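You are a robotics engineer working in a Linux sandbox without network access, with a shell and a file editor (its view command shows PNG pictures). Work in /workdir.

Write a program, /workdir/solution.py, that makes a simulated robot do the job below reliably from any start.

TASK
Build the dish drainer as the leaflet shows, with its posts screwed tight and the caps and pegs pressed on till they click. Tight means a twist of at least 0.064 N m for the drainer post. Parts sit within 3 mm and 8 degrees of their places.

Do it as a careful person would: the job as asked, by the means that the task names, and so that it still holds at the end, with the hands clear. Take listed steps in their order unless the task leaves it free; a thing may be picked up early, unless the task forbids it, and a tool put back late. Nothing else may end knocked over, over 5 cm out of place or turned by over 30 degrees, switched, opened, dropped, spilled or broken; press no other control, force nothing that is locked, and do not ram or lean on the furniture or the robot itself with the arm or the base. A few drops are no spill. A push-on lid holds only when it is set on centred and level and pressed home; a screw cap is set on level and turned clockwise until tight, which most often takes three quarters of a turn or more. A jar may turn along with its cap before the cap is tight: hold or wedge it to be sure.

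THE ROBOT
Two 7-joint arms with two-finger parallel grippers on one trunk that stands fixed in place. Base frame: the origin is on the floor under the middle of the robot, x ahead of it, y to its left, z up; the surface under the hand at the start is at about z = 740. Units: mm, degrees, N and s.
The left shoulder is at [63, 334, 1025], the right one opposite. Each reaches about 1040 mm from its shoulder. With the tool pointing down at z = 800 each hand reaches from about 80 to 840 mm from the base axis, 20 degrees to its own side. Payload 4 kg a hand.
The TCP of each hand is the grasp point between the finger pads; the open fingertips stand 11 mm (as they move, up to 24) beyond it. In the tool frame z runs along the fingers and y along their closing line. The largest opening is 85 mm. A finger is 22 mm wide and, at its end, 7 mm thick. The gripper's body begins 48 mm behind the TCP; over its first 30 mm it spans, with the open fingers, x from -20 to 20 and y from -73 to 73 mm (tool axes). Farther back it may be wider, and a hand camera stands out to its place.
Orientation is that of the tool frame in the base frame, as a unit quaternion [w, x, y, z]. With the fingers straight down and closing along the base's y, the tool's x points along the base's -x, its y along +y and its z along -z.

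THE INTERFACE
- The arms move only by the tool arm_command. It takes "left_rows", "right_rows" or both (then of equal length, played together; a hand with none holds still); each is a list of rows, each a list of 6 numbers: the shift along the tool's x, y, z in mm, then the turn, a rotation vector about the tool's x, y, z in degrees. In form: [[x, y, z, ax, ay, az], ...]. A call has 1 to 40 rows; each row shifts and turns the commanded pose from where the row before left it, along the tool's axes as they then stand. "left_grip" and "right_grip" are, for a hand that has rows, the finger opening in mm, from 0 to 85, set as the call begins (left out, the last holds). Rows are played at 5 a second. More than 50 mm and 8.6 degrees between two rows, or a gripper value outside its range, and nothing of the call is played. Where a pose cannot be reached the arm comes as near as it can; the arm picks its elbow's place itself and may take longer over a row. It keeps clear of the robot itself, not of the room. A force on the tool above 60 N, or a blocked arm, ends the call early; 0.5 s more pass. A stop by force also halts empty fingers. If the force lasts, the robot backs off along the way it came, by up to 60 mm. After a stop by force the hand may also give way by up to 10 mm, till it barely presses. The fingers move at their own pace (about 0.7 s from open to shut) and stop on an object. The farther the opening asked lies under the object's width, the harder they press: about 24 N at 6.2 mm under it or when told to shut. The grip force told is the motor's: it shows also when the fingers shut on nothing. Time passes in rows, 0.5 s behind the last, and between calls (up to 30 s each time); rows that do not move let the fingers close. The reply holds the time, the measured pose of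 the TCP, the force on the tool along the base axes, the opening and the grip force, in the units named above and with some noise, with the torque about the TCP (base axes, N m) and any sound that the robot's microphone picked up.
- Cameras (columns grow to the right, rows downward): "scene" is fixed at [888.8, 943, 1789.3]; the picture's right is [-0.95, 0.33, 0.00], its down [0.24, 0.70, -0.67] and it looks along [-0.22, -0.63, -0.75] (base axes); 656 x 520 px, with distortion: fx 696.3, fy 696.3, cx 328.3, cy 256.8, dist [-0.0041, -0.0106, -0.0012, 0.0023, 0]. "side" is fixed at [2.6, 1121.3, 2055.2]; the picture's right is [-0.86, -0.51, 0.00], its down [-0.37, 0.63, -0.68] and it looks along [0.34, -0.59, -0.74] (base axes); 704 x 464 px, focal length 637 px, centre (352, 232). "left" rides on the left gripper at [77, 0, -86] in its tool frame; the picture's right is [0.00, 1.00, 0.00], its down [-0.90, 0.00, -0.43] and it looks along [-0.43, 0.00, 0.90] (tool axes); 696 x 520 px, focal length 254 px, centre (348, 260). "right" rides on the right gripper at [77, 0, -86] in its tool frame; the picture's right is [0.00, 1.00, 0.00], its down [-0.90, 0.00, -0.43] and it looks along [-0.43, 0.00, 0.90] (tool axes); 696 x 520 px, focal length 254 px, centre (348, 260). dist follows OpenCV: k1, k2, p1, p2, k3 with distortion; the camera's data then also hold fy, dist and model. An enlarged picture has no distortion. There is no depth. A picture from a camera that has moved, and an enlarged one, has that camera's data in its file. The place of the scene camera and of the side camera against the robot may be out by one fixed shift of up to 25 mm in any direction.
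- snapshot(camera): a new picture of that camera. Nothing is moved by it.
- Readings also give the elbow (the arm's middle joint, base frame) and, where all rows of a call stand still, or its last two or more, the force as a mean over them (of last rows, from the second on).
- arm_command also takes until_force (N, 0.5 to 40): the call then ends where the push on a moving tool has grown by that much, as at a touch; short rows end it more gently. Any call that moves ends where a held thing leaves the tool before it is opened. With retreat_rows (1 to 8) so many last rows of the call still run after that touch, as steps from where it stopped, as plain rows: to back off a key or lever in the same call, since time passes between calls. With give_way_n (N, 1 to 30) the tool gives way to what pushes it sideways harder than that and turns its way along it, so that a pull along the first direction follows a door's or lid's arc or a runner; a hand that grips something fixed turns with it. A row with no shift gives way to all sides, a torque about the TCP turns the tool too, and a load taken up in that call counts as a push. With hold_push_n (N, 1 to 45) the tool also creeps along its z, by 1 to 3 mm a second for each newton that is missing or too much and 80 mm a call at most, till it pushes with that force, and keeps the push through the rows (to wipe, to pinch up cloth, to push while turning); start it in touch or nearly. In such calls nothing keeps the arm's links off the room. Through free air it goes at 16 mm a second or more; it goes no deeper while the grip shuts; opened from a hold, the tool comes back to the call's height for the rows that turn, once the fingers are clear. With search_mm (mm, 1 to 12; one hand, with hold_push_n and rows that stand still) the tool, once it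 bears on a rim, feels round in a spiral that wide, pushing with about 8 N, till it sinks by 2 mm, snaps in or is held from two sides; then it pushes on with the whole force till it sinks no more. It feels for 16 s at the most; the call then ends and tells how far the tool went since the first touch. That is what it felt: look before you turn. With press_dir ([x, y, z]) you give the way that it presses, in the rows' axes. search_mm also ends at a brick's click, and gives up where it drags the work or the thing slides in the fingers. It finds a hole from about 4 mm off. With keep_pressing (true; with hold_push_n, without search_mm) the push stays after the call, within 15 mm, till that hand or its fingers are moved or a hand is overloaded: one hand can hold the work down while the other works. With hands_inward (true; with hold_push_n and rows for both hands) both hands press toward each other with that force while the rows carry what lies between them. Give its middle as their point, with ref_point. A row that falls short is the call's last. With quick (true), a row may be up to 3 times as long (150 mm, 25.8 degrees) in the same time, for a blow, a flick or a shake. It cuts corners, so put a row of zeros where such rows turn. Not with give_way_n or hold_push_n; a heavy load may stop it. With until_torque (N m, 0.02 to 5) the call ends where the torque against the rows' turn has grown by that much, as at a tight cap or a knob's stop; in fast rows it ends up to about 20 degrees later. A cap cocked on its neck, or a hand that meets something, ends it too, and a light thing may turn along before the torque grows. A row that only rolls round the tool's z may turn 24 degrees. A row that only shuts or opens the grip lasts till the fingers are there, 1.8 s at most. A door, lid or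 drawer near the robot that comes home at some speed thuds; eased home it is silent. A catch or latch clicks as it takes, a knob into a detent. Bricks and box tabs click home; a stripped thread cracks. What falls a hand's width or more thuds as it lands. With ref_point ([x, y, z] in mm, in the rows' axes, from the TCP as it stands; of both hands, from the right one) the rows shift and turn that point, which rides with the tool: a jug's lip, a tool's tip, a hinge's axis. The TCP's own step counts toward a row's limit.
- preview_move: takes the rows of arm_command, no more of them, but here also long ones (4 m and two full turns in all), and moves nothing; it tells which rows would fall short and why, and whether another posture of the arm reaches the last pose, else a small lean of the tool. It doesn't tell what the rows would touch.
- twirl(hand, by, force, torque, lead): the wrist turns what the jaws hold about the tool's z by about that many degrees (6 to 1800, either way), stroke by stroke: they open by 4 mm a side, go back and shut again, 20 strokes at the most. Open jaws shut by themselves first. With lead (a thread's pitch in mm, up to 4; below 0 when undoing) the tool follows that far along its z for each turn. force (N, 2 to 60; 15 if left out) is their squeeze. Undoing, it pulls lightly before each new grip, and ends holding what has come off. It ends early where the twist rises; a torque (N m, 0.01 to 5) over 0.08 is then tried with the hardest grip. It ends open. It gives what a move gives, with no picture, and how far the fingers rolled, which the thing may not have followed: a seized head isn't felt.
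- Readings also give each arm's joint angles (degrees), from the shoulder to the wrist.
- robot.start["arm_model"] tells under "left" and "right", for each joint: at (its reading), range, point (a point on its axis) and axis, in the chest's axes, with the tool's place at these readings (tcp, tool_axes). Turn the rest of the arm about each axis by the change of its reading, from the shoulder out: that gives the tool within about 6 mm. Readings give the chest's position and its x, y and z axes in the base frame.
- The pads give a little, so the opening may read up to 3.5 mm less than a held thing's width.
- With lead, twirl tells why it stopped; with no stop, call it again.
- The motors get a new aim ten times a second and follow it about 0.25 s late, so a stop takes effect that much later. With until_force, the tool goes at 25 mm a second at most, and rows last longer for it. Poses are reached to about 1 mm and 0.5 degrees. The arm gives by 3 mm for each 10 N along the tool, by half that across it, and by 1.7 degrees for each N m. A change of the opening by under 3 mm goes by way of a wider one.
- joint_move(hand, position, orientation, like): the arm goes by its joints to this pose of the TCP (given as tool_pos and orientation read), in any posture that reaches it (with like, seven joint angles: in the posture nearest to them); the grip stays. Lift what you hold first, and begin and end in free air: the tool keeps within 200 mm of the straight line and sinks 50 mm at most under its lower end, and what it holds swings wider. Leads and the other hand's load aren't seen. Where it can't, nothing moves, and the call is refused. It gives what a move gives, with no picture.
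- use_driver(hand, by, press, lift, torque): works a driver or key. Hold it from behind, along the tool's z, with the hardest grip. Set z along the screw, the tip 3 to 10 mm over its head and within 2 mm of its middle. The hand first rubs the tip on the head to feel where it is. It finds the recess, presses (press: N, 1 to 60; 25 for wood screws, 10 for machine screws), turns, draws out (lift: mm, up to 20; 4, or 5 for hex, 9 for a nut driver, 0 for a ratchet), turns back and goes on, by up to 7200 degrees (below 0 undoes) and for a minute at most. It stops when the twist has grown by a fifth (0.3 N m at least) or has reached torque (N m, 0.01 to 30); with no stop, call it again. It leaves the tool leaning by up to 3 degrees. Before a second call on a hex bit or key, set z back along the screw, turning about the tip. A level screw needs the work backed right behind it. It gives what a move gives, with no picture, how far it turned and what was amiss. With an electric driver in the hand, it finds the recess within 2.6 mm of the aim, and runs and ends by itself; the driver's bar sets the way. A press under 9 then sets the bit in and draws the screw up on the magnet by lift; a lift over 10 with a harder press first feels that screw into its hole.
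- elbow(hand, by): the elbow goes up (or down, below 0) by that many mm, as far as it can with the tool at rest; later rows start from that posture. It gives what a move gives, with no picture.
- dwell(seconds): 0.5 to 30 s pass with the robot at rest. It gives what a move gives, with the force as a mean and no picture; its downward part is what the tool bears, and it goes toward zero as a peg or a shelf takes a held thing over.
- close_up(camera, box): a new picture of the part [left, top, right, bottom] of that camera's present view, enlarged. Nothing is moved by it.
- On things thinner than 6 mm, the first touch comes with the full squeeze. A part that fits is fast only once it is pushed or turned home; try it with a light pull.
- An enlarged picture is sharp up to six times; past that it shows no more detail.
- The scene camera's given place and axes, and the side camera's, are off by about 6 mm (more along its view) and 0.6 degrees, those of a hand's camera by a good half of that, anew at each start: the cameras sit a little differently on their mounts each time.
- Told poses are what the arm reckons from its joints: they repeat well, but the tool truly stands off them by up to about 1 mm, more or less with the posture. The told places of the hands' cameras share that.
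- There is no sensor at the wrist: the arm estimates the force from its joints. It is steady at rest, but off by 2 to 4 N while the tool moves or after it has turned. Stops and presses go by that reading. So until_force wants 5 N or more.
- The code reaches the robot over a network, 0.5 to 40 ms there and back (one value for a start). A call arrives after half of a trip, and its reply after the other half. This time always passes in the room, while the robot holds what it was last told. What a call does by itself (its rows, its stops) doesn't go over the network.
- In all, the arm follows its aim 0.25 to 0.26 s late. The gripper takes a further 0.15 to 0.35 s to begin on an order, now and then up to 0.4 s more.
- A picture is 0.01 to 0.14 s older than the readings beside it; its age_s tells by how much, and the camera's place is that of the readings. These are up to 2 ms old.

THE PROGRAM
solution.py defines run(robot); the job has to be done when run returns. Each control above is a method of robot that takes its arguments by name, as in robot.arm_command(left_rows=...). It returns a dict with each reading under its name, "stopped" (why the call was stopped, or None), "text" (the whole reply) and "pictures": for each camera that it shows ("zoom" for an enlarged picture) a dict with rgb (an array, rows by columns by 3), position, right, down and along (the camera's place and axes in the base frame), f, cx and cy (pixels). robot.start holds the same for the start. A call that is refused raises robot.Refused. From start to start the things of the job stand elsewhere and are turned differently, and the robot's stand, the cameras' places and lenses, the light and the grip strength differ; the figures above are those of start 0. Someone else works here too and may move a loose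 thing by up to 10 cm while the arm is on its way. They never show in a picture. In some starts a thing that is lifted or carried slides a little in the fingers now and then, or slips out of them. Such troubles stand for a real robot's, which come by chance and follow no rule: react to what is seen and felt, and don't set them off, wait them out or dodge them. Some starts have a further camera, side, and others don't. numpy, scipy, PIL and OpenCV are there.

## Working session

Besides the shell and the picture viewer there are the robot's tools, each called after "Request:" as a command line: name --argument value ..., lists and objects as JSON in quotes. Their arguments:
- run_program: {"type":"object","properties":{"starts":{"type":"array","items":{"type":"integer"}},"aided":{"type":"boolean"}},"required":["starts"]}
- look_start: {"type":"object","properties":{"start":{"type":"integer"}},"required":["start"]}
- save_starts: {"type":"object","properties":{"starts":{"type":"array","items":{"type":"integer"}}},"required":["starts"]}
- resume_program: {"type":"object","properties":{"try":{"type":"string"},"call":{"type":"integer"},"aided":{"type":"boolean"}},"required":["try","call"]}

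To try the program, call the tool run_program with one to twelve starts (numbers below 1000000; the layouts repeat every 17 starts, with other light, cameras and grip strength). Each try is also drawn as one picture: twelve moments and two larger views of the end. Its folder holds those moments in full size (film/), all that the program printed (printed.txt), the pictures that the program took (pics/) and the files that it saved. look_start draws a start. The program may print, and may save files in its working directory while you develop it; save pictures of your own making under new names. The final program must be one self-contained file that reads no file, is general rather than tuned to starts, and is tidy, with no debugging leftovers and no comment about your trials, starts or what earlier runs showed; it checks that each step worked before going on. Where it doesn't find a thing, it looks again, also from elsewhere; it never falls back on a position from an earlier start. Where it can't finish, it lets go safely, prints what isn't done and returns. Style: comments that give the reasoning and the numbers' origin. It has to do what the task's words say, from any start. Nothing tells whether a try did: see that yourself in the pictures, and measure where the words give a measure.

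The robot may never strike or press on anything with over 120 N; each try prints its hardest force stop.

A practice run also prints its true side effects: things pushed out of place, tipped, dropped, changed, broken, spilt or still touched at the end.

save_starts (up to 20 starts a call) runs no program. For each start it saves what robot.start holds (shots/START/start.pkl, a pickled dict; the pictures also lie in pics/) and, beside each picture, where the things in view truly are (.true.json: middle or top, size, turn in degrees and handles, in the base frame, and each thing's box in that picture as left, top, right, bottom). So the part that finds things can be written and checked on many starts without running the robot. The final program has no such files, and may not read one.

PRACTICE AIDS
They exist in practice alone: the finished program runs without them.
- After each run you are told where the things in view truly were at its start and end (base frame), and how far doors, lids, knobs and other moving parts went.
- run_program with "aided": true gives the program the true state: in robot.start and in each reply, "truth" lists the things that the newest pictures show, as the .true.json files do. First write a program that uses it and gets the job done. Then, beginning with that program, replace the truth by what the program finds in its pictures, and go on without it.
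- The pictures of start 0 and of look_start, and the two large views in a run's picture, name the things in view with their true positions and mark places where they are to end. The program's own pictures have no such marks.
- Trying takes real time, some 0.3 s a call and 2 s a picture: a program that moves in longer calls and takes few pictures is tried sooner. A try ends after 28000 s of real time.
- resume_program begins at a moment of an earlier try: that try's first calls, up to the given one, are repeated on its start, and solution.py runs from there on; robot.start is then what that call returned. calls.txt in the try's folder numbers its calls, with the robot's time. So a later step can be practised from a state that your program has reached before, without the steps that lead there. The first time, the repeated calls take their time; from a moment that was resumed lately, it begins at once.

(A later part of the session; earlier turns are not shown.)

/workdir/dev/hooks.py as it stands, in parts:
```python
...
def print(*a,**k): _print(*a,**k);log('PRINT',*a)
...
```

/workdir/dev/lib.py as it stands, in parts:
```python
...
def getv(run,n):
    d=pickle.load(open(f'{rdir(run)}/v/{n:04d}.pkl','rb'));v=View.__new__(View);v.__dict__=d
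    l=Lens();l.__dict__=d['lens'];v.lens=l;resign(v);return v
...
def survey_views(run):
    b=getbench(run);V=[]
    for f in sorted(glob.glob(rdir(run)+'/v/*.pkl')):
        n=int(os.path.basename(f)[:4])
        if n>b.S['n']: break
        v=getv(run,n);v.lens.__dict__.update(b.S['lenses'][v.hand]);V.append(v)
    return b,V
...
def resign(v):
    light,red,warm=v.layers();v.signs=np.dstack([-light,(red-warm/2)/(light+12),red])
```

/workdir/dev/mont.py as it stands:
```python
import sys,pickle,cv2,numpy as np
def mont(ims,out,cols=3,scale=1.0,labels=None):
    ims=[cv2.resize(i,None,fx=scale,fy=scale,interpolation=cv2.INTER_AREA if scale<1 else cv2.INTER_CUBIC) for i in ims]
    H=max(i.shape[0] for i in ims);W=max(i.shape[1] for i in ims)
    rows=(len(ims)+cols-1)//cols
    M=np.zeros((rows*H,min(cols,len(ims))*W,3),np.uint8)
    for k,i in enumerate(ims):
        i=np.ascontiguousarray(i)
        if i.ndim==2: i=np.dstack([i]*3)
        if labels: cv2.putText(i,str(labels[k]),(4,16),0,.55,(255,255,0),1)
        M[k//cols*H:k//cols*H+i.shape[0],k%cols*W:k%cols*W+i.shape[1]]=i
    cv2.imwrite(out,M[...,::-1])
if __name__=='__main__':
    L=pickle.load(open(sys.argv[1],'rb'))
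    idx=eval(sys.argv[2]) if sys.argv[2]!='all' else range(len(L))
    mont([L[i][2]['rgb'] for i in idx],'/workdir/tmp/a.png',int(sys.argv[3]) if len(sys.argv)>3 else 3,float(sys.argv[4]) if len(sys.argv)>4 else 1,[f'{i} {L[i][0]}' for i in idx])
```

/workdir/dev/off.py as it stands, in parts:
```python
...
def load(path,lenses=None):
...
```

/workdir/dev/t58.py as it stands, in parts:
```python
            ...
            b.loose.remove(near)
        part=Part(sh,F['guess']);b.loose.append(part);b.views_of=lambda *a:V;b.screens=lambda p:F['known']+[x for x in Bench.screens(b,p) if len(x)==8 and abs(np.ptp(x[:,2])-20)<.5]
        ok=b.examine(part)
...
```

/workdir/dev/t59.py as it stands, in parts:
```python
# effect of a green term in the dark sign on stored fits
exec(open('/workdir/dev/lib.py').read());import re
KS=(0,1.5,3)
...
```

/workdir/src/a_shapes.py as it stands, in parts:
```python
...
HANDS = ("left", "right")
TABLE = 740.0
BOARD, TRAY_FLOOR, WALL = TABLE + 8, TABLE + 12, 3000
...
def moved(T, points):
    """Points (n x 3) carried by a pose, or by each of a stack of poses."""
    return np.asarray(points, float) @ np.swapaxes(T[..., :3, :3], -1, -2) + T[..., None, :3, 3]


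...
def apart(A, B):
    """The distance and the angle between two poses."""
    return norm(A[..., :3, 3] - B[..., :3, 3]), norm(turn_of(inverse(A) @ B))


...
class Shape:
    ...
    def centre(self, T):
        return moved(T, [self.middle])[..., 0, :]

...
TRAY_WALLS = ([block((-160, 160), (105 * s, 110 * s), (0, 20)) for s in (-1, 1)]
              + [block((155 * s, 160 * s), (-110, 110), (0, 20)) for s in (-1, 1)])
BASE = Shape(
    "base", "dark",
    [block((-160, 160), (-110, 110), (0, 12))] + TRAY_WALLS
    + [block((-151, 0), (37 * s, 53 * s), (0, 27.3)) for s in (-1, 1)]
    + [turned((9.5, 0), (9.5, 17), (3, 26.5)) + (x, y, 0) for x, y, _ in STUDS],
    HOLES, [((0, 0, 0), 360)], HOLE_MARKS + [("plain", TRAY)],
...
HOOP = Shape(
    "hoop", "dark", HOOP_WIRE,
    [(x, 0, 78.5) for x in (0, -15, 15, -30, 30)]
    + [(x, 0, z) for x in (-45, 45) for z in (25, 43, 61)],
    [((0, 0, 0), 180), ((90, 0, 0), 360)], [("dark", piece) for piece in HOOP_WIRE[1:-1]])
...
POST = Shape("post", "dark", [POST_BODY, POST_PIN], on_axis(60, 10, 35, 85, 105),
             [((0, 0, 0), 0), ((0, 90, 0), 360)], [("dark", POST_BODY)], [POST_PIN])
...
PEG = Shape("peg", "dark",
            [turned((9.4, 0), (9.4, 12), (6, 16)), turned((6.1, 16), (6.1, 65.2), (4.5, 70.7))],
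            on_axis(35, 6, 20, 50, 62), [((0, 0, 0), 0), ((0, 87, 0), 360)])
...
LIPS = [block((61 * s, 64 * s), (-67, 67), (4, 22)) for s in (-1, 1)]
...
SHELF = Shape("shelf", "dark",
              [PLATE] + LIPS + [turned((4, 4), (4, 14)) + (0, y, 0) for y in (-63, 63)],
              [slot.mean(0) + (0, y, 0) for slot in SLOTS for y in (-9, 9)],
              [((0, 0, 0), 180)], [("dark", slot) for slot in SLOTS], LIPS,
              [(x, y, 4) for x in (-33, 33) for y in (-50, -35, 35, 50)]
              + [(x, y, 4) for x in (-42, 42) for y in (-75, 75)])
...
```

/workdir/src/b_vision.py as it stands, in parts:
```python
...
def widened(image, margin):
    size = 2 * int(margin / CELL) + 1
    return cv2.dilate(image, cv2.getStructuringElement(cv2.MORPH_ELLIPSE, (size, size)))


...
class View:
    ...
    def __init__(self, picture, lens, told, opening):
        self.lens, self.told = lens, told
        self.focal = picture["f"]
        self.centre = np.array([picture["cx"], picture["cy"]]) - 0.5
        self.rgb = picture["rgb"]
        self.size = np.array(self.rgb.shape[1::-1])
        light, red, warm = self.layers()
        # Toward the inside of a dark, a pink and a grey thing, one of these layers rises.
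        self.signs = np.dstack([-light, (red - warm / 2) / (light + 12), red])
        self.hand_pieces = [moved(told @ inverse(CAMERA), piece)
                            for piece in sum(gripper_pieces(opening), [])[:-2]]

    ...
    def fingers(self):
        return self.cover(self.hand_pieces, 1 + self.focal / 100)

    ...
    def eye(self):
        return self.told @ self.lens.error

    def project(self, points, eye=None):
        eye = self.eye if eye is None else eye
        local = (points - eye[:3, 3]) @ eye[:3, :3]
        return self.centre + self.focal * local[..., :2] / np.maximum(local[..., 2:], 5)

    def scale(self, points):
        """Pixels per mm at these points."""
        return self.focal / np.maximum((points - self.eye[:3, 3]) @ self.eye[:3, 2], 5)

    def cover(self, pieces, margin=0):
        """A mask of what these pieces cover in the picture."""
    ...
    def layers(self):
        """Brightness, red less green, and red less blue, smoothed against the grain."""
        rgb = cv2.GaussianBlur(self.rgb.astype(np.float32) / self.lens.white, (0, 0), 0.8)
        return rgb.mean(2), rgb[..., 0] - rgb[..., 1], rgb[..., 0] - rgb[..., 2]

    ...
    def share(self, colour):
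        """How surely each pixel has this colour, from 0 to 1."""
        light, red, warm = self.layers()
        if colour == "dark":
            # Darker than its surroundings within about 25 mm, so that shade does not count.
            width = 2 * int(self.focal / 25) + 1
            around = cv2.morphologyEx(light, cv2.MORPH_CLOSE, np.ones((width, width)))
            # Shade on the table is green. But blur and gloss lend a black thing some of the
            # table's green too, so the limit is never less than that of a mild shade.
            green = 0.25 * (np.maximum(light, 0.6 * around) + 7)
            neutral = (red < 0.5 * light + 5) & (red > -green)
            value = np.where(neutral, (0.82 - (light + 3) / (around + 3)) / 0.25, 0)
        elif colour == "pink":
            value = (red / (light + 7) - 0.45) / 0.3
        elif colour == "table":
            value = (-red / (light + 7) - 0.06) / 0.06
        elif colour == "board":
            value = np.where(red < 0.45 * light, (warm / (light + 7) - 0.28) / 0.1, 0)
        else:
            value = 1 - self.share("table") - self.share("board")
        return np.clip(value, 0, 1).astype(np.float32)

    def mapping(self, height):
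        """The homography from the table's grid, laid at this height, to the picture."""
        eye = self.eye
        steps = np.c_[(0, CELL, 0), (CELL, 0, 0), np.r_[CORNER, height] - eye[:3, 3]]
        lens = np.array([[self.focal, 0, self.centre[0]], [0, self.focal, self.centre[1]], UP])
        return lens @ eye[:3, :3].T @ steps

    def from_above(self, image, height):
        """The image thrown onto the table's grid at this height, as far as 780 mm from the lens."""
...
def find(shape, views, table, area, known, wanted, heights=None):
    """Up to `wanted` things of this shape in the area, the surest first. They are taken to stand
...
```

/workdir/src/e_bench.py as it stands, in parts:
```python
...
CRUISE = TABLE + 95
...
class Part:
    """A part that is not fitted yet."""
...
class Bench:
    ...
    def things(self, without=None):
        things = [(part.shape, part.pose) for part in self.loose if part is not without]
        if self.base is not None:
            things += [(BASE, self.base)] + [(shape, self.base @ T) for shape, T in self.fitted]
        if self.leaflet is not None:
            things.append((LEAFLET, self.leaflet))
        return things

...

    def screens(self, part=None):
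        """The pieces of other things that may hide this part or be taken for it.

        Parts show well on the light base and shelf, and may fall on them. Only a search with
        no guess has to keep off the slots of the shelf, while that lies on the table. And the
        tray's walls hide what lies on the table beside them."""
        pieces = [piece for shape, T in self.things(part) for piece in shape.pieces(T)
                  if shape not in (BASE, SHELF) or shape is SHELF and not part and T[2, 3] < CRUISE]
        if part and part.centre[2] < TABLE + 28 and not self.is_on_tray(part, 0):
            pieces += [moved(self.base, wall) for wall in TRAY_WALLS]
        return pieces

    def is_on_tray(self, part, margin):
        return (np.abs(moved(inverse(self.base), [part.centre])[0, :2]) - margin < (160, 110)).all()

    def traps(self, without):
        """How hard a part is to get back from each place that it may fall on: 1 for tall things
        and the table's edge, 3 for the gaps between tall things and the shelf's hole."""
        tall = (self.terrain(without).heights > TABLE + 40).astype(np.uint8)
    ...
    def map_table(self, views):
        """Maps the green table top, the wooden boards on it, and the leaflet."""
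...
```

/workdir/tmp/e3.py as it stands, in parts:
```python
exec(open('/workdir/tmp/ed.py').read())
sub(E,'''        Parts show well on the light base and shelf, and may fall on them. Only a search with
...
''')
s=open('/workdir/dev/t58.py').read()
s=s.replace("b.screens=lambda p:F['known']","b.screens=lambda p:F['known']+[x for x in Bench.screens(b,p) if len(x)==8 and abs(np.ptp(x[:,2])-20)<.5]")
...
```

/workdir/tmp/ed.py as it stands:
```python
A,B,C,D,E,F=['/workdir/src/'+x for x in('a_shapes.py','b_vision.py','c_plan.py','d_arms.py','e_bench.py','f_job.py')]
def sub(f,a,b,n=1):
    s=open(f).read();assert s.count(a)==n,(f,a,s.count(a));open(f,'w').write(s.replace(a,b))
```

```bash
cd /workdir && cat > tmp/e4.py <<'EOF'
exec(open('/workdir/tmp/ed.py').read())
sub(B,'''        # Toward the inside of a dark, a pink and a grey thing, one of these layers rises.
        self.signs = np.dstack([-light, (red - warm / 2) / (light + 12), red])
''','''        # Toward the inside of a dark, a pink and a grey thing, one of these layers rises. Green
        # counts as bright, which sets the table's shade apart from the gloss on a black part.
        self.signs = np.dstack([2.5 * np.minimum(red, 0) - light,
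                                (red - warm / 2) / (light + 12), red])
''')
s=open('/workdir/dev/lib.py').read()
s=s.replace("v.signs=np.dstack([-light,","v.signs=np.dstack([2.5*np.minimum(red,0)-light,")
open('/workdir/dev/lib.py','w').write(s)
EOF
python3 tmp/e4.py; grep "PRINT\|====\|  > \|find " runs/018_start6/log.txt | awk '$1>=273 && $1<=616' | grep -v "sits\|plan (" | cut -c1-250
```

```text
 273  340.7 PRINT Setback: the left hand stopped in row 18 (left hand): the held thing left the tool; the commanded pose is now the measured one.
 273  340.7 ==== install post 5 real 743
 284  351.4   find post True [278, 281, 284] 5s a0.47 n79 c[ 476.  -153.7  739.4] lean 91 | a0.51 n57 c[ 393.1 -164.1  742.4] lean 89 | a0.45 n72 c[ 457.  -153.8  739.2] lean 91 | a0.48 n54 c[ 440.2 -147.5  763.6] lean 90 | a0.43 n67 c[ 429.2 -149.1 
 290  362.3   find post True [287, 290] 5s a0.54 n96 c[ 531.4 -124.2  807.4] lean 152 | a0.50 n107 c[ 495.2 -131.1  757.7] lean 90 | a0.49 n84 c[ 443.2 -185.7  763.4] lean 90 | a0.44 n95 c[ 484.3 -141.7  764.4] lean 101 | a0.40 n65 c[ 456.9 -183.8  7
 290  362.3   > examine False post c[ 476.  -153.7  739.4] lean 91 yaw 70 
 296  371.2   find post True [293, 296] 3s a0.72 n156 c[ 401.9 -186.8  759.4] lean 90 | a0.69 n146 c[ 428.6 -186.7  760.2] lean 89 | a0.53 n96 c[ 384.1 -186.5  759.6] lean 90
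 296  371.2   > examine False post c[ 393.1 -164.1  742.4] lean 89 yaw -61 
 302  379.2   find post True [299, 302] 4s a0.80 n112 c[ 409.7 -178.8  743. ] lean 90 | a0.77 n77 c[ 383.2 -178.9  743. ] lean 90 | a0.74 n80 c[ 401.  -186.   762.5] lean 90 | a0.65 n103 c[ 430.2 -186.   762.6] lean 90 | a0.55 n121 c[ 485.6 -159.8  7
 302  379.2   > examine True post c[ 409.7 -178.8  747.1] lean 90 yaw -180 
 308  388.0   > examine True post c[525.  312.3 812.2] lean 0 yaw 167 
 366  496.1 ==== install post 6 real 988
 373  503.9   > examine True post c[524.9 367.4 811.6] lean 0 yaw 136 
 433  613.6 ==== install post 7 real 1176
 440  623.3   > examine True post c[524.9 422.5 811.2] lean 0 yaw 148 
 499  733.4 ==== install post 8 real 1360
 508  744.2   find post True [502, 508] 4s a0.87 n170 c[ 424.5 -186.5  745.3] lean 90 | a0.84 n162 c[ 390.9 -186.7  745.2] lean 90 | a0.83 n164 c[ 405.9 -186.6  745.2] lean 90 | a0.60 n124 c[ 436.6 -186.2  757. ] lean 90 | a0.56 n122 c[ 423.8 -185.5 
 508  744.2   > examine True post c[ 424.5 -186.5  747.3] lean 90 yaw -180 
 508  744.2   > plan None 1s
 508  744.2   > plan_push None 
 508  744.2 PRINT Setback: the fingers can't get at the post.
 508  744.2 ==== install post 8 real 1377
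 514  753.7   find post True [511, 514] 3s a0.77 n144 c[ 408.7 -185.8  762.6] lean 90 | a0.75 n140 c[ 429.  -185.8  762.4] lean 90 | a0.67 n136 c[ 454.2 -185.9  761.6] lean 90 | a0.53 n87 c[ 389.8 -185.9  761.7] lean 90
 514  753.7   > examine False post c[ 424.5 -186.5  747.3] lean 90 yaw -180 
 524  766.2   find post True [518, 521, 524] 5s a0.49 n69 c[536.  -99.4 758.4] lean 90 | a0.47 n63 c[536.7 -74.  758.2] lean 90
 530  776.1   find post True [527, 530] 4s 
 530  776.1   > examine False post c[536.  -99.4 758.4] lean 90 yaw -9 
 536  784.7   find post True [533, 536] 4s a0.51 n63 c[538.  -34.9 798.8] lean 6 | a0.45 n62 c[538.3 -17.9 805.7] lean 4
 536  784.7   > examine False post c[536.7 -74.  758.2] lean 90 yaw -20 
 563  819.6   find post True [540, 546, 551, 555] 9s a0.62 n97 c[433.7 300.8 762.8] lean 89 | a0.59 n88 c[433.7 322.8 762.1] lean 90 | a0.57 n83 c[433.6 346.7 761.8] lean 90 | a0.49 n37 c[472.1 110.8 758. ] lean 98 | a0.41 n47 c[ 474.1 -149.6  748.4]
 569  833.5   find post True [566, 569] 3s a0.47 n97 c[434.  338.2 760. ] lean 90 | a0.46 n94 c[434.  309.3 759.9] lean 90 | a0.46 n87 c[434.1 289.8 759.9] lean 90 | a0.43 n52 c[407.4 377.3 814.6] lean 148
 569  833.5   > examine False post c[433.7 300.8 762.8] lean 89 yaw -124 
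 575  843.8   find post True [572, 575] 3s a0.47 n96 c[433.6 358.9 760.8] lean 90 | a0.46 n90 c[433.6 334.  760.7] lean 90 | a0.46 n85 c[433.7 318.8 760.7] lean 90 | a0.45 n82 c[433.7 291.2 760.7] lean 90
 575  843.8   > examine False post c[433.7 322.8 762.1] lean 90 yaw -28 
 581  852.8   find post True [578, 581] 4s a0.47 n97 c[433.7 362.7 761.3] lean 90 | a0.47 n96 c[433.7 388.1 761.2] lean 90 | a0.46 n91 c[433.6 344.1 761.2] lean 90 | a0.47 n81 c[433.7 327.4 761.2] lean 90 | a0.46 n79 c[433.7 307.7 761.3] lean 90
 581  852.8   > examine False post c[433.6 346.7 761.8] lean 90 yaw 180 
 610  890.0   find post True [589, 592, 595, 598] 13s a0.56 n122 c[585.5  17.4 750.5] lean 90 | a0.59 n105 c[ 457.1 -150.4  758.8] lean 90 | a0.55 n117 c[579.4  -1.3 750.6] lean 90 | a0.60 n95 c[ 469.4 -152.6  743.4] lean 88 | a0.54 n94 c[ 393.4 -148
 616  910.4   find post True [613, 616] 3s a0.80 n145 c[589.3  14.1 743.3] lean 91 | a0.61 n114 c[580.2  -1.4 751.9] lean 89
 616  910.4   > examine True post c[589.6  14.9 747. ] lean 90 yaw 72 
```

```bash
cd /workdir && cat > tmp/e5.py <<'EOF'
exec(open('/workdir/tmp/ed.py').read())
s=open(E).read();i=s.index('    def screens(self');j=s.index('    def is_on_tray')
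s=s[:i]+'''    def screens(self, part=None):
        """The pieces of other things that may hide this part or be taken for it.

        Parts show well on the light base and shelf, and may fall on them. But the shelf's lips
        mirror the dark table, and the tray's walls hide what lies beside them. A search with no
        guess also has to keep off the slots of the shelf, while that lies on the table."""
        pieces = []
        for shape, T in self.things(part):
            own = shape.solids
            if shape is SHELF and (part or T[2, 3] > CRUISE):
                own = LIPS
            elif shape is BASE:
                beside = part and part.centre[2] < TABLE + 28 and not self.is_on_tray(part, 0)
                own = TRAY_WALLS if beside else []
            pieces += [moved(T, piece) for piece in own]
        return pieces

'''+s[j:]
open(E,'w').write(s)
s=open('/workdir/dev/t58.py').read()
s=s.replace("if len(x)==8 and abs(np.ptp(x[:,2])-20)<.5]","if len(x)==8]")
open('/workdir/dev/t58.py','w').write(s)
EOF
python3 tmp/e5.py; (timeout 570 python3 dev/t58.py 018_start6 > tmp/o1.txt 2>&1 &
timeout 570 python3 dev/t48.py 018_start6 018_start44 018_start38 018_start45 > tmp/o2.txt 2>&1; wait); cat tmp/o1.txt tmp/o2.txt
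```

```text
018_start6 302 103  True post c[ 409.7 -178.8  747.1] lean 90 yaw -180  NOW False [ 456.99 -153.84  739.17] lean 91
018_start6 508 137  True post c[ 424.5 -186.5  747.3] lean 90 yaw -180  NOW False [ 409.69 -178.82  747.06] lean 90
018_start6 622 146  True post c[585.2  15.  752.2] lean 91 yaw 73  NOW True [589.83  14.79 747.08] lean 90
018_start6 665 153  True post c[ 665.5 -280.2  750.1] lean 87 yaw -45  NOW True [ 665.9  -280.56  747.11] lean 90
018_start6 same 29
018_start6 284 post 5s(5s) OLD a0.47 n79 c[ 476.  -153.7  739.4] lean 91  NEW a0.61 n73 [ 464. -148.  764.] l90 | a0.55 n74 [ 488. -166.  743.] l89 THEN post c[ 409.7 -178.8  747.1] lean 90 yaw 
018_start6 524 post 5s(5s) OLD a0.49 n69 c[536.  -99.4 758.4] lean 90  NEW a0.69 n60 [ 465. -168.  778.] l92 | a0.69 n56 [ 435. -168.  779.] l91 THEN post c[589.6  14.9 747. ] lean 90 yaw 72 
018_start44 349 post 5s(7s) OLD a0.65 n101 c[ 733.3 -150.   760.8] lean 90  NEW a0.75 n120 [ 731. -116.  759.] l91 | a0.74 n115 [ 733. -144.  759.] l91 THEN post c[ 731.7 -138.7  759.5] lean 90 yaw 
018_start44 391 post 4s(7s) OLD a0.72 n89 c[ 731.  -122.4  761.9] lean 90  NEW a0.72 n102 [ 732. -127.  745.] l89 | a0.69 n97 [ 734. -148.  745.] l91 THEN post c[ 731.6 -135.2  755.8] lean 86 yaw 
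018_start44 610 post 4s(5s) OLD a0.74 n142 c[ 733.7 -134.2  745.5] lean 90  NEW a0.79 n112 [ 736. -171.  762.] l90 | a0.62 n120 [ 733. -119.  744.] l89 THEN post c[ 733.  -129.7  759.2] lean 90 yaw 
018_start44 693 post 5s(4s) OLD a0.68 n89 c[ 736.1 -163.4  758. ] lean 90  NEW a0.68 n89 [ 736. -165.  758.] l91 | a0.65 n88 [ 735. -150.  754.] l96 THEN post c[ 739.5 -160.   749.5] lean 93 yaw 
018_start38 107 hoop 6s(5s) OLD a0.72 n227 c[389.2  84.8 757.1] lean 82 NEW a0.75 n240 [389.  85. 757.] l83 THEN hoop c[389.7  84.6 757.7] lean 83 yaw -3 
018_start38 276 hoop 6s(6s) OLD  NEW a0.43 n72 [197. 118. 762.] l125 THEN hoop c[392.7  85.5 756.9] lean 83 yaw -5 
018_start38 898 peg 1s(1s) OLD  NEW  THEN peg c[ 239.4 -350.5  775.3] lean 0 yaw -1
018_start38 968 peg 1s(1s) OLD  NEW  THEN 
018_start45 178 hoop 5s(5s) OLD a0.91 n256 c[505.8 289.8 787.5] lean 0  NEW a0.91 n256 [506. 290. 788.] l0 | a0.53 n142 [537. 135. 795.] l178 THEN hoop c[506.  290.  787.7] lean 0 yaw 1 
```

```bash
cd /workdir && cat > dev/t60.py <<'EOF'
exec(open('/workdir/dev/lib.py').read())
run=sys.argv[1];ims=[];lab=[]
for n in sys.argv[2:]:
    v=getv(run,int(n));ims.append(v.rgb);lab.append(n)
for n in sys.argv[2:]:
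    v=getv(run,int(n));ims.append(np.uint8(np.dstack([v.share('dark')*255]*3)));lab.append(n)
mont(ims,'/workdir/tmp/a.png',len(ims)//2,float(os.environ.get('S',.6)),lab)
EOF
S=.55 python3 dev/t60.py 018_start6 278 281 284 546
```

```text
(no output)
```

View /workdir/tmp/a.png

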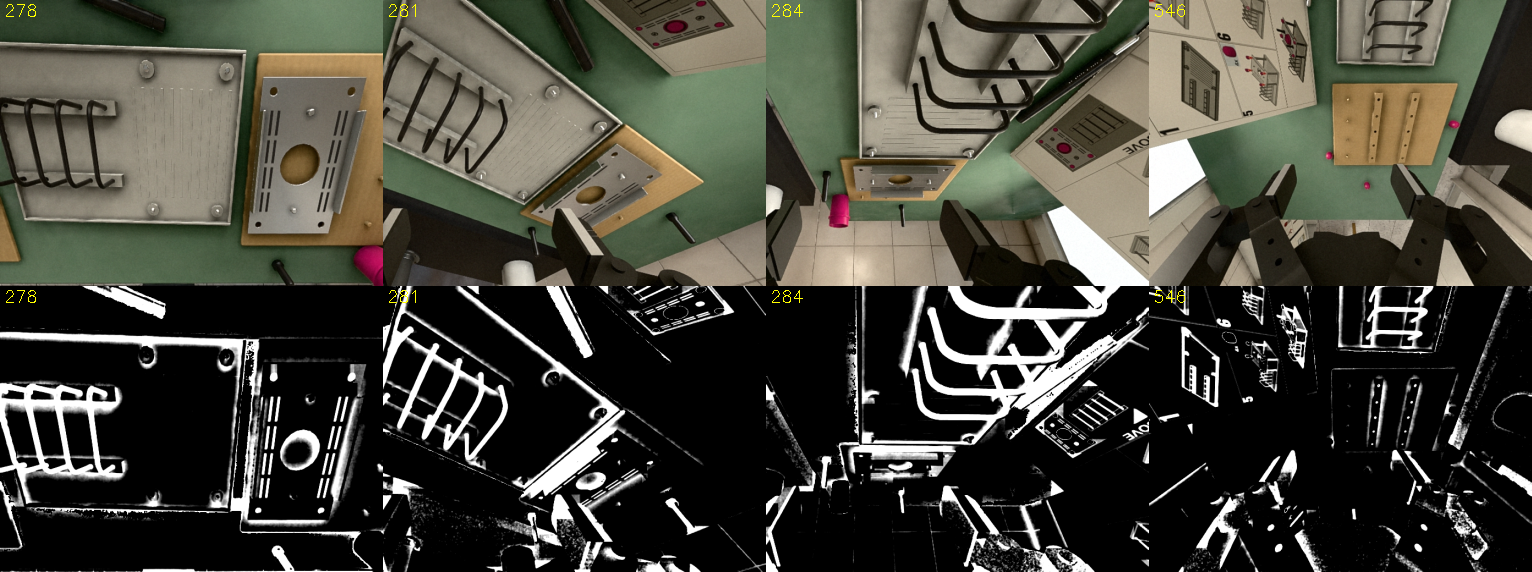

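```bash
cd /workdir && cat > dev/t61.py <<'EOF'
exec(open('/workdir/dev/lib.py').read());import re
OUT={}
for d in sorted(glob.glob('/workdir/runs/01[45678]*')):
    run=os.path.basename(d)
    try: b,V=survey_views(run)
    except Exception as e: continue
    V=[v for v in V if v.focal<260 and v.eye[2,3]>1030][:14]
    b.loose=[p for p in b.loose if p.shape is not PEG]
    b.loose+=[Part(PEG,e.pose) for e in find(PEG,V,b.table,b.table,b.screens(),2)]
    bare=np.uint8(b.ground==TABLE)&(1-widened(1-b.table,18))
    boards=[]
    P=[];N=[]
    for v in V:
        light,red,warm=v.layers();w=2*int(v.focal/25)+1;ar=cv2.morphologyEx(light,cv2.MORPH_CLOSE,np.ones((w,w)));fg=v.fingers
        t=v.share('table')>.9
        if t.sum()<500: continue
        tl=np.median(light[t]);tr=np.median((red/(light+7))[t])
        cov=v.cover([x for s,T in b.things() for x in s.pieces(T)],1)
        neg=(cv2.warpPerspective(bare,v.mapping(TABLE),v.size)>0)&(cov==0)&(fg==0)&((light+3)/(ar+3)<.7)
        F=np.dstack([light,red,warm,ar,light*0+tl,light*0+tr]);N.append(F[neg])
        for p in b.loose:
            if p.shape in(HOOP,POST,PEG):
                pts=moved(p.pose,p.shape.cores);ok=(v.scale(pts)>.4)&(v.scale(pts)<5);uv=np.rint(v.project(pts)).astype(int)[ok]
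                for x,y in uv:
                    if 3<x<692 and 3<y<516 and not fg[y,x] and (light[y,x]+3)/(ar[y,x]+3)<.7: P.append(np.r_[F[y,x],(HOOP,POST,PEG).index(p.shape)])
    OUT[run]=(np.array(P),np.concatenate(N));print(run,len(P),len(OUT[run][1]),np.median(OUT[run][1],0),flush=True)
pickle.dump(OUT,open('/workdir/tmp/px.pkl','wb'))
EOF
timeout 570 python3 dev/t61.py
```

```text
014_start17 452 34687 [ 55.31 -19.07  -7.75  96.34  83.56  -0.22]
014_start20 572 51144 [ 33.7  -15.76  -2.53  67.54  63.09  -0.26]
014_start24 450 39848 [ 52.5  -18.79  -6.61  93.76  89.23  -0.23]
014_start33 517 31275 [ 47.62 -14.6    1.33  80.72  81.13  -0.23]
015_start21 537 35614 [ 43.59 -17.94  -3.57  77.43  67.57  -0.27]
015_start23 499 43746 [ 51.38 -18.66  -5.74  96.23  92.26  -0.23]
015_start31 595 49439 [ 48.98 -18.01  -0.5   94.93  75.96  -0.24]
016_start18 537 44440 [ 32.92 -16.44  -5.65  62.27  53.58  -0.28]
016_start23 442 39789 [ 60.01 -19.19  -5.81 114.51 104.59  -0.22]
016_start31 597 49223 [ 49.23 -18.03  -0.33  94.15  82.01  -0.24]
016_start50 489 48755 [ 42.5  -18.6   -3.79  74.72  81.41  -0.25]
017_start2 509 58441 [ 35.01 -14.34  -6.96  77.13  90.53  -0.23]
017_start5 621 24972 [ 63.6  -18.43  -2.78 114.27  98.51  -0.2 ]
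017_start8 487 34413 [ 46.05 -19.02  -9.55  87.85  72.27  -0.24]
017_start9 583 50074 [ 34.4  -16.45  -6.23  70.08  57.15  -0.31]
018_start1 534 34107 [ 48.87 -18.87  -5.45  86.89  79.45  -0.24]
018_start12 549 77544 [29.97 -9.51 -9.02 62.04 52.64 -0.22]
018_start13 560 66728 [ 30.28 -16.22  -5.92  59.31  59.83  -0.24]
018_start15 467 44513 [ 47.34 -19.81  -5.6   93.65  83.59  -0.24]
018_start34 480 43341 [ 50.14 -19.11  -7.52  89.86  77.19  -0.24]
018_start37 564 46775 [ 42.58 -20.37  -4.19  81.98  72.96  -0.24]
018_start38 551 77303 [10.92 -3.73 -6.85 33.16 76.46 -0.2 ]
018_start41 496 36408 [ 40.86 -16.52  -2.82  72.74  65.27  -0.24]
018_start44 516 50675 [ 38.9  -16.86  -1.67  76.41  69.51  -0.26]
018_start45 457 39984 [ 34.33 -17.87  -7.56  61.15  66.16  -0.29]
018_start48 606 56521 [ 39.14 -17.34  -4.13  79.97  62.74  -0.27]
018_start6 483 45937 [ 43.52 -16.61   0.33  81.51  80.13  -0.24]
```

```bash
cd /workdir && cat > dev/t62.py <<'EOF'
import pickle,numpy as np
np.set_printoptions(precision=2,suppress=True,linewidth=170)
O=pickle.load(open('/workdir/tmp/px.pkl','rb'))
R={'old':lambda l,r,w,a,tl,tr:r>-.25*(l+7),
   'around':lambda l,r,w,a,tl,tr:r>-.25*(np.maximum(l,.6*a)+7),
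   'abs8':lambda l,r,w,a,tl,tr:r>-np.maximum(.25*(l+7),8),
   'abs10':lambda l,r,w,a,tl,tr:r>-10,
   'abs8only':lambda l,r,w,a,tl,tr:r>-8,
   '6+.1':lambda l,r,w,a,tl,tr:r>-6-.1*l,
   '7+.1':lambda l,r,w,a,tl,tr:r>-7-.1*l,
   '8+.1':lambda l,r,w,a,tl,tr:r>-8-.1*l,
   'tl.5':lambda l,r,w,a,tl,tr:r>.5*tr*(tl+7),
   'tl.6':lambda l,r,w,a,tl,tr:r>.6*tr*(tl+7),
   }
for k,f in R.items():
    tp=np.array([[f(*P[P[:,6]==s,:6].T).mean() for s in range(3)] for P,N in O.values()]);fp=np.array([f(*N.T).mean() for P,N in O.values()])
    print('%9s'%k,'TP mean',tp.mean(0),'min',tp.min(0),'FP mean %.2f'%fp.mean(),np.sort(fp)[[3,13,-3]])
for run,(P,N) in O.items():
    Q=P[P[:,6]==2];print(run,len(Q),np.percentile(Q[:,1],[10,50]),np.median(Q[:,0]).round(),end=' ; ')
EOF
python3 dev/t62.py
```

```text
      old TP mean [1.   1.   0.86] min [0.97 0.98 0.33] FP mean 0.23 [0.11 0.17 0.46]
   around TP mean [1. 1. 1.] min [1.   0.98 0.95] FP mean 0.34 [0.19 0.29 0.6 ]
     abs8 TP mean [1.   1.   0.98] min [0.98 0.98 0.79] FP mean 0.24 [0.11 0.17 0.53]
    abs10 TP mean [1.   1.   0.99] min [0.96 0.98 0.9 ] FP mean 0.13 [0.03 0.06 0.45]
 abs8only TP mean [0.99 1.   0.98] min [0.93 0.98 0.79] FP mean 0.11 [0.02 0.04 0.44]
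     6+.1 TP mean [1.   1.   0.96] min [0.97 0.98 0.64] FP mean 0.14 [0.03 0.07 0.46]
     7+.1 TP mean [1.   1.   0.98] min [0.97 0.98 0.79] FP mean 0.15 [0.04 0.09 0.47]
     8+.1 TP mean [1.   1.   0.99] min [0.99 0.98 0.86] FP mean 0.17 [0.06 0.11 0.48]
     tl.5 TP mean [1.   1.   0.99] min [0.91 0.98 0.85] FP mean 0.12 [0.03 0.07 0.44]
     tl.6 TP mean [1.   1.   0.99] min [0.95 0.98 0.85] FP mean 0.16 [0.05 0.11 0.45]
014_start17 51 [-5.27 -1.84] 8.0 ; 014_start20 44 [0.07 2.41] 6.0 ; 014_start24 58 [-3.09  4.1 ] 24.0 ; 014_start33 68 [-2.5   0.31] 9.0 ; 015_start21 62 [-4.85 -2.49] 6.0 ; 015_start23 55 [-2.71  0.89] 24.0 ; 015_start31 75 [-4.38 -1.89] 19.0 ; 016_start18 59 [-4.25 -0.68] 6.0 ; 016_start23 63 [-2.59  0.49] 31.0 ; 016_start31 74 [-4.77 -1.89] 18.0 ; 016_start50 71 [-2.92  0.9 ] 10.0 ; 017_start2 79 [-5.85  0.04] 13.0 ; 017_start5 47 [-5.1  -2.37] 31.0 ; 017_start8 69 [-0.34  2.44] 8.0 ; 017_start9 48 [-1.83 -0.27] 10.0 ; 018_start1 61 [-6.28 -3.7 ] 18.0 ; 018_start12 61 [-8.2  -4.97] 8.0 ; 018_start13 58 [-9.4  -3.58] 7.0 ; 018_start15 46 [-2.72  0.05] 10.0 ; 018_start34 48 [-5.67 -2.13] 13.0 ; 018_start37 40 [-6.83 -3.49] 10.0 ; 018_start38 58 [-8.99 -5.91] 9.0 ; 018_start41 61 [-2.88  5.38] 13.0 ; 018_start44 50 [-2.21 -0.01] 14.0 ; 018_start45 39 [-2.08  1.82] 4.0 ; 018_start48 76 [-2.44  0.05] 13.0 ; 018_start6 53 [-1.81  0.13] 20.0 ; 
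```

```bash
cd /workdir && cat > tmp/e6.py <<'EOF'
exec(open('/workdir/tmp/ed.py').read())
sub(B,'''            # Shade on the table is green. But blur and gloss lend a black thing some of the
            # table's green too, so the limit is never less than that of a mild shade.
            green = 0.25 * (np.maximum(light, 0.6 * around) + 7)
            neutral = (red < 0.5 * light + 5) & (red > -green)
''','''            # Shade on the table keeps about 17 grey levels of green; blur and gloss lend a thin
            # black thing up to 10.
            neutral = (red < 0.5 * light + 5) & (red > -11)
''')
EOF
python3 tmp/e6.py; cat > dev/t63.py <<'EOF'
exec(open('/workdir/dev/lib.py').read())
ims=[];lab=[]
for d in sorted(glob.glob('/workdir/runs/'+sys.argv[1]+'*')):
    run=os.path.basename(d)
    try: b,V=survey_views(run)
    except Exception as e: continue
    V=[v for v in V if v.focal<260 and v.eye[2,3]>1030][:14]
    W=[v.from_above(1-v.fingers.astype(np.float32),TABLE) for v in V]
    im=np.uint8(np.dstack([sum(v.from_above(v.rgb[...,c].astype(np.float32),TABLE)*w for v,w in zip(V,W))/(sum(W)+1e-3) for c in range(3)]).clip(0,255))
    for c in cv2.findContours(b.table,cv2.RETR_LIST,cv2.CHAIN_APPROX_NONE)[0]: cv2.drawContours(im,[c],-1,(255,255,0),2)
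    ims.append(np.ascontiguousarray(im[::-1,::-1]));lab.append(run)
mont(ims,'/workdir/tmp/a.png',4,.42,lab)
EOF
python3 dev/t63.py 018
```

```text
(no output)
```

View /workdir/tmp/a.png

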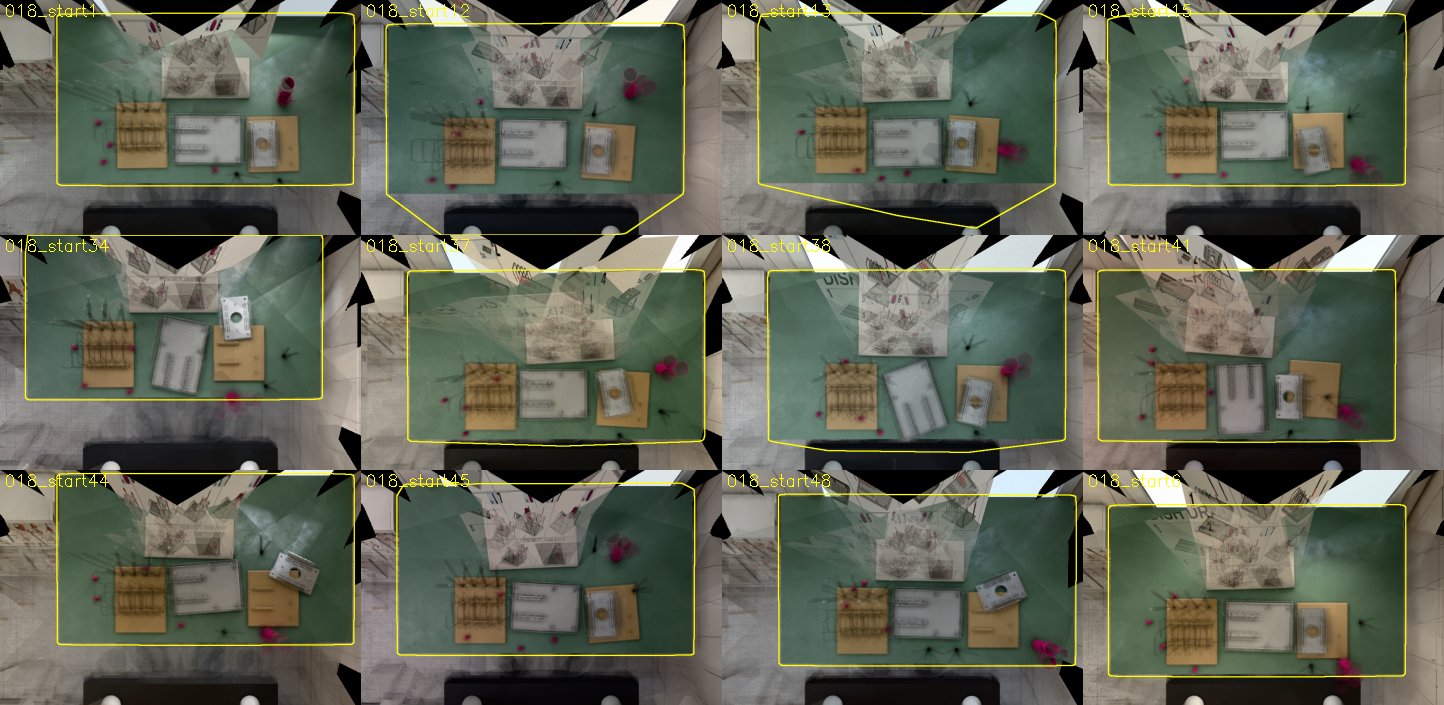

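```bash
cd /workdir && cat > dev/t64.py <<'EOF'
exec(open('/workdir/dev/lib.py').read())
for d in sorted(glob.glob('/workdir/runs/01[78]*')):
    run=os.path.basename(d);b,V=survey_views(run);out=[]
    for h in HANDS:
        W=[v for v in V if v.hand==h and v.focal<260][:5]
        px=np.concatenate([cv2.GaussianBlur(v.rgb.astype(np.float32),(0,0),2)[::3,::3].reshape(-1,3) for v in W]);l=px.mean(1)
        fg=np.concatenate([cv2.GaussianBlur(v.rgb.astype(np.float32),(0,0),2)[cv2.erode(v.fingers,np.ones((21,21)))>0] for v in W])
        out.append('%s dark%s p5%s fing%s white%s'%(h[0],np.median(px[l<np.percentile(l,1)],0).round(),np.median(px[l<np.percentile(l,6)],0).round(),np.median(fg,0).round(),W[0].lens.white))
    print(run[4:],*out)
EOF
python3 dev/t64.py
```

```text
start2 l dark[2. 2. 1.] p5[6. 6. 5.] fing[19. 20. 18.] white[0.98 1.02 1.  ] r dark[2. 2. 1.] p5[6. 6. 4.] fing[20. 20. 19.] white[1.01 1.   0.99]
start5 l dark[7. 6. 2.] p5[14. 13.  9.] fing[34. 36. 31.] white[0.95 1.03 1.02] r dark[11.  8.  3.] p5[21. 18. 11.] fing[43. 40. 34.] white[1.02 1.02 0.96]
start8 l dark[2. 1. 2.] p5[4. 4. 4.] fing[15. 14. 15.] white[1.   0.99 1.  ] r dark[1. 1. 1.] p5[4. 3. 3.] fing[12. 11. 12.] white[1.02 0.99 0.99]
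start9 l dark[3. 2. 1.] p5[7. 5. 4.] fing[20. 17. 15.] white[1.01 1.   0.98] r dark[2. 2. 1.] p5[6. 5. 4.] fing[23. 20. 17.] white[1.05 1.01 0.94]
start1 l dark[4. 4. 1.] p5[9. 9. 5.] fing[26. 27. 24.] white[0.98 1.02 1.  ] r dark[3. 2. 1.] p5[8. 7. 4.] fing[17. 16. 13.] white[1.01 1.01 0.98]
start12 l dark[1. 2. 2.] p5[4. 6. 6.] fing[13. 16. 17.] white[0.98 1.01 1.01] r dark[1. 2. 2.] p5[5. 7. 6.] fing[16. 18. 18.] white[1.02 1.   0.98]
start13 l dark[1. 2. 1.] p5[4. 5. 2.] fing[12. 13. 10.] white[1.01 1.02 0.97] r dark[2. 2. 1.] p5[4. 6. 3.] fing[14. 15. 12.] white[0.98 1.02 1.  ]
start15 l dark[4. 3. 1.] p5[10.  9.  5.] fing[26. 25. 20.] white[1.02 1.02 0.97] r dark[3. 3. 1.] p5[9. 9. 5.] fing[23. 24. 19.] white[0.99 1.02 0.99]
start34 l dark[3. 2. 2.] p5[10.  9.  7.] fing[26. 26. 25.] white[1.01 1.   0.98] r dark[3. 2. 2.] p5[8. 7. 5.] fing[22. 21. 19.] white[1.01 1.01 0.98]
start37 l dark[2. 2. 1.] p5[6. 6. 3.] fing[18. 19. 13.] white[1.02 1.02 0.96] r dark[3. 3. 1.] p5[8. 8. 3.] fing[24. 23. 15.] white[1.06 1.02 0.92]
start38 l dark[2. 3. 2.] p5[6. 8. 8.] fing[21. 24. 24.] white[0.96 1.01 1.02] r dark[1. 2. 2.] p5[4. 5. 4.] fing[14. 17. 17.] white[0.96 1.01 1.03]
start41 l dark[4. 2. 1.] p5[8. 5. 3.] fing[20. 14. 10.] white[1.08 0.99 0.93] r dark[4. 2. 1.] p5[8. 6. 4.] fing[21. 19. 18.] white[1.   1.   1.01]
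start44 l dark[8. 6. 1.] p5[16. 13.  5.] fing[37. 33. 23.] white[1.05 1.02 0.93] r dark[5. 4. 1.] p5[12.  9.  4.] fing[30. 27. 21.] white[1.07 1.01 0.92]
start45 l dark[1. 1. 1.] p5[4. 2. 2.] fing[11.  9.  9.] white[1.02 0.99 0.99] r dark[1. 1. 1.] p5[3. 2. 2.] fing[10.  9.  9.] white[1.   0.99 1.  ]
start48 l dark[3. 2. 1.] p5[8. 6. 5.] fing[21. 18. 16.] white[0.98 1.01 1.02] r dark[3. 2. 1.] p5[7. 5. 3.] fing[18. 15. 13.] white[0.99 1.01 1.  ]
start6 l dark[8. 6. 2.] p5[18. 15.  6.] fing[39. 35. 25.] white[1.06 1.02 0.91] r dark[6. 4. 1.] p5[13. 10.  3.] fing[31. 29. 22.] white[1.06 1.02 0.92]
```

```bash
cd /workdir && cat > tmp/e7.py <<'EOF'
exec(open('/workdir/tmp/ed.py').read())
sub(B,'''            value = (-red / (light + 7) - 0.06) / 0.06
''','''            # In greenish light the robot's black stand has the same hue, but only 5 levels of it.
            value = np.minimum((-red / (light + 7) - 0.06) / 0.06, (-red - 5) / 4)
''')
s=open('/workdir/dev/t63.py').read()
s=s.replace("    W=[v.from","    old=b.leaflet;ok=b.map_table(V);print(run,ok,apart(old,b.leaflet),int(b.table.sum()*4/1e3),int((b.ground==BOARD).sum()*4/1e3))\n    W=[v.from")
open('/workdir/dev/t63.py','w').write(s)
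EOF
python3 tmp/e7.py; python3 dev/t63.py '01[4-7]'; python3 dev/t63.py 018
```

```text
014_start17 True (np.float64(0.5990212670587789), np.float64(0.21302984104376024)) 1111 140
014_start20 True (np.float64(0.31466508590572867), np.float64(0.18169894510095638)) 1160 143
014_start24 True (np.float64(0.36257002804661975), np.float64(0.04118222404944581)) 1163 140
014_start33 True (np.float64(5.391431191377175), np.float64(0.27415201833839603)) 1162 144
015_start21 True (np.float64(0.09003735912937758), np.float64(0.0890512463431116)) 1128 142
015_start23 True (np.float64(0.02899646692051365), np.float64(0.11753467013503328)) 1157 143
015_start31 True (np.float64(0.1302350508641003), np.float64(0.0306640961930969)) 1153 142
016_start18 True (np.float64(0.04060800082622642), np.float64(0.00844315780047896)) 1159 142
016_start23 True (np.float64(0.2988802409548158), np.float64(0.0675490597303169)) 1157 142
016_start31 True (np.float64(0.13242384686688566), np.float64(0.02122821248701411)) 1154 143
016_start50 True (np.float64(0.7984242862797104), np.float64(0.44678345899358296)) 1159 143
017_start2 True (np.float64(0.14663737003911792), np.float64(0.2169220081637661)) 1162 140
017_start5 True (np.float64(0.13828955906812998), np.float64(0.04071454441477048)) 1159 141
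017_start8 True (np.float64(0.3797190479071575), np.float64(0.9840319824570902)) 1161 141
017_start9 True (np.float64(0.13276603758163527), np.float64(0.03370573239683088)) 1161 142
018_start1 True (np.float64(0.0694166315795343), np.float64(0.03440234145164497)) 1160 143
018_start12 True (np.float64(0.26405107852352866), np.float64(0.08806538816690375)) 1167 141
018_start13 True (np.float64(0.1849686571534519), np.float64(0.1010733747697837)) 1160 142
018_start15 True (np.float64(0.1701362333855805), np.float64(0.17266137711682925)) 1160 141
018_start34 True (np.float64(0.12606104306421573), np.float64(0.04683894122747848)) 1111 141
018_start37 True (np.float64(0.12412353568119419), np.float64(0.020313933694601702)) 1158 143
018_start38 True (np.float64(0.018265871512807424), np.float64(0.19254228755053862)) 1161 140
018_start41 True (np.float64(0.03810823973184618), np.float64(0.027394688011704006)) 1159 143
018_start44 True (np.float64(0.13257070286868985), np.float64(0.08932540454644546)) 1157 144
018_start45 True (np.float64(0.18832050026261973), np.float64(0.08703968990135354)) 1158 141
018_start48 True (np.float64(0.19933302196688005), np.float64(0.05987328412628195)) 1158 143
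018_start6 True (np.float64(0.49958672968409457), np.float64(0.1608063493634108)) 1161 143
```

View /workdir/tmp/a.png

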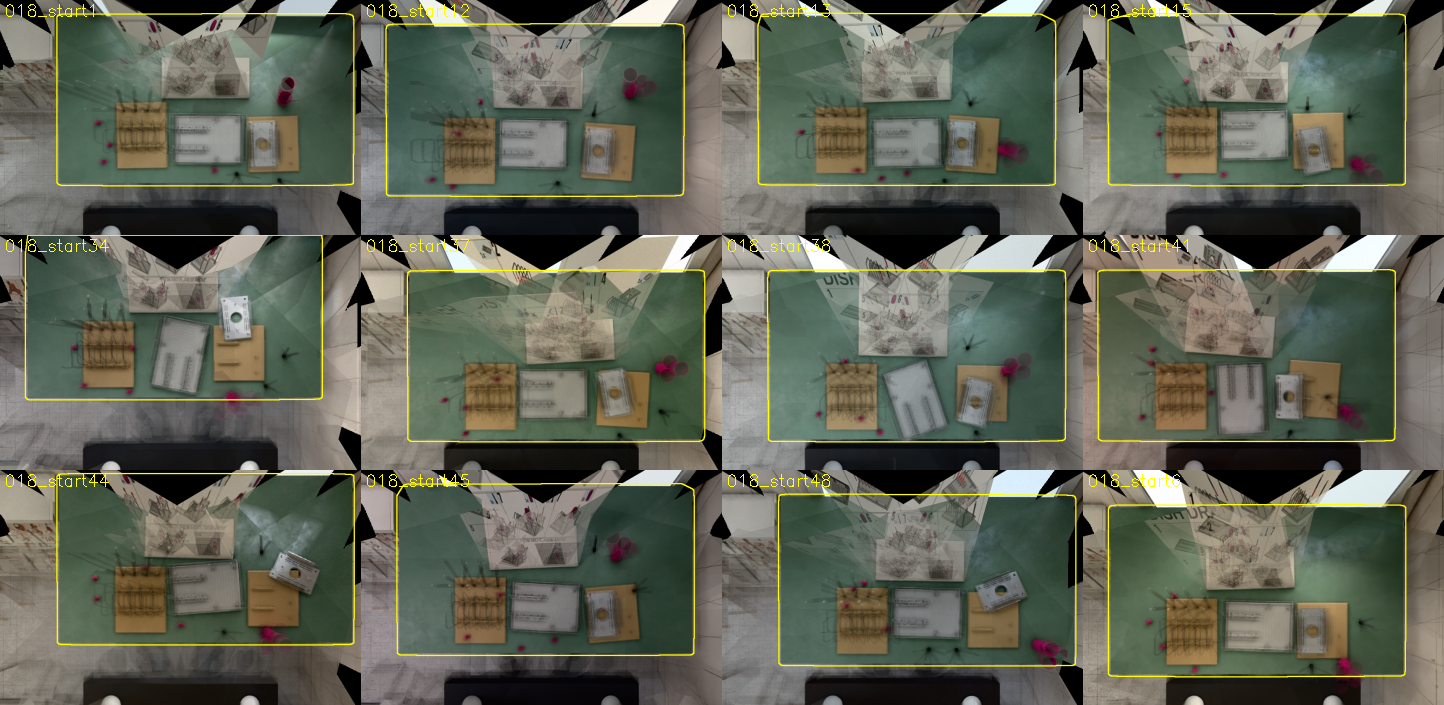

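Request:
save_starts --starts '[1000,1001,1002,1003,1004,1005,1006,1007,1008,1009,1010,1011,1012,1013,1014,1015,1016,1017,1018,1019]'

```text
shots/1000: start.pkl, pics/000_scene.true.json, pics/000_right.true.json, pics/000_left.true.json, pics/000_side.true.json
shots/1001: start.pkl, pics/000_scene.true.json, pics/000_right.true.json, pics/000_left.true.json, pics/000_side.true.json
shots/1002: start.pkl, pics/000_scene.true.json, pics/000_right.true.json, pics/000_left.true.json, pics/000_side.true.json
shots/1003: start.pkl, pics/000_scene.true.json, pics/000_right.true.json, pics/000_left.true.json, pics/000_side.true.json
shots/1004: start.pkl, pics/000_scene.true.json, pics/000_right.true.json, pics/000_left.true.json, pics/000_side.true.json
shots/1005: start.pkl, pics/000_scene.true.json, pics/000_right.true.json, pics/000_left.true.json, pics/000_side.true.json
shots/1006: start.pkl, pics/000_scene.true.json, pics/000_right.true.json, pics/000_left.true.json, pics/000_side.true.json
shots/1007: start.pkl, pics/000_scene.true.json, pics/000_right.true.json, pics/000_left.true.json, pics/000_side.true.json
shots/1008: start.pkl, pics/000_scene.true.json, pics/000_right.true.json, pics/000_left.true.json, pics/000_side.true.json
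shots/1009: start.pkl, pics/000_scene.true.json, pics/000_right.true.json, pics/000_left.true.json, pics/000_side.true.json
shots/1010: start.pkl, pics/000_scene.true.json, pics/000_right.true.json, pics/000_left.true.json, pics/000_side.true.json
shots/1011: start.pkl, pics/000_scene.true.json, pics/000_right.true.json, pics/000_left.true.json, pics/000_side.true.json
shots/1012: start.pkl, pics/000_scene.true.json, pics/000_right.true.json, pics/000_left.true.json, pics/000_side.true.json
shots/1013: start.pkl, pics/000_scene.true.json, pics/000_right.true.json, pics/000_left.true.json, pics/000_side.true.json
shots/1014: start.pkl, pics/000_scene.true.json, pics/000_right.true.json, pics/000_left.true.json, pics/000_side.true.json
shots/1015: start.pkl, pics/000_scene.true.json, pics/000_right.true.json, pics/000_left.true.json, pics/000_side.true.json
shots/1016: start.pkl, pics/000_scene.true.json, pics/000_right.true.json, pics/000_left.true.json, pics/000_side.true.json
shots/1017: start.pkl, pics/000_scene.true.json, pics/000_right.true.json, pics/000_left.true.json, pics/000_side.true.json
shots/1018: start.pkl, pics/000_scene.true.json, pics/000_right.true.json, pics/000_left.true.json, pics/000_side.true.json
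shots/1019: start.pkl, pics/000_scene.true.json, pics/000_right.true.json, pics/000_left.true.json, pics/000_side.true.json
```

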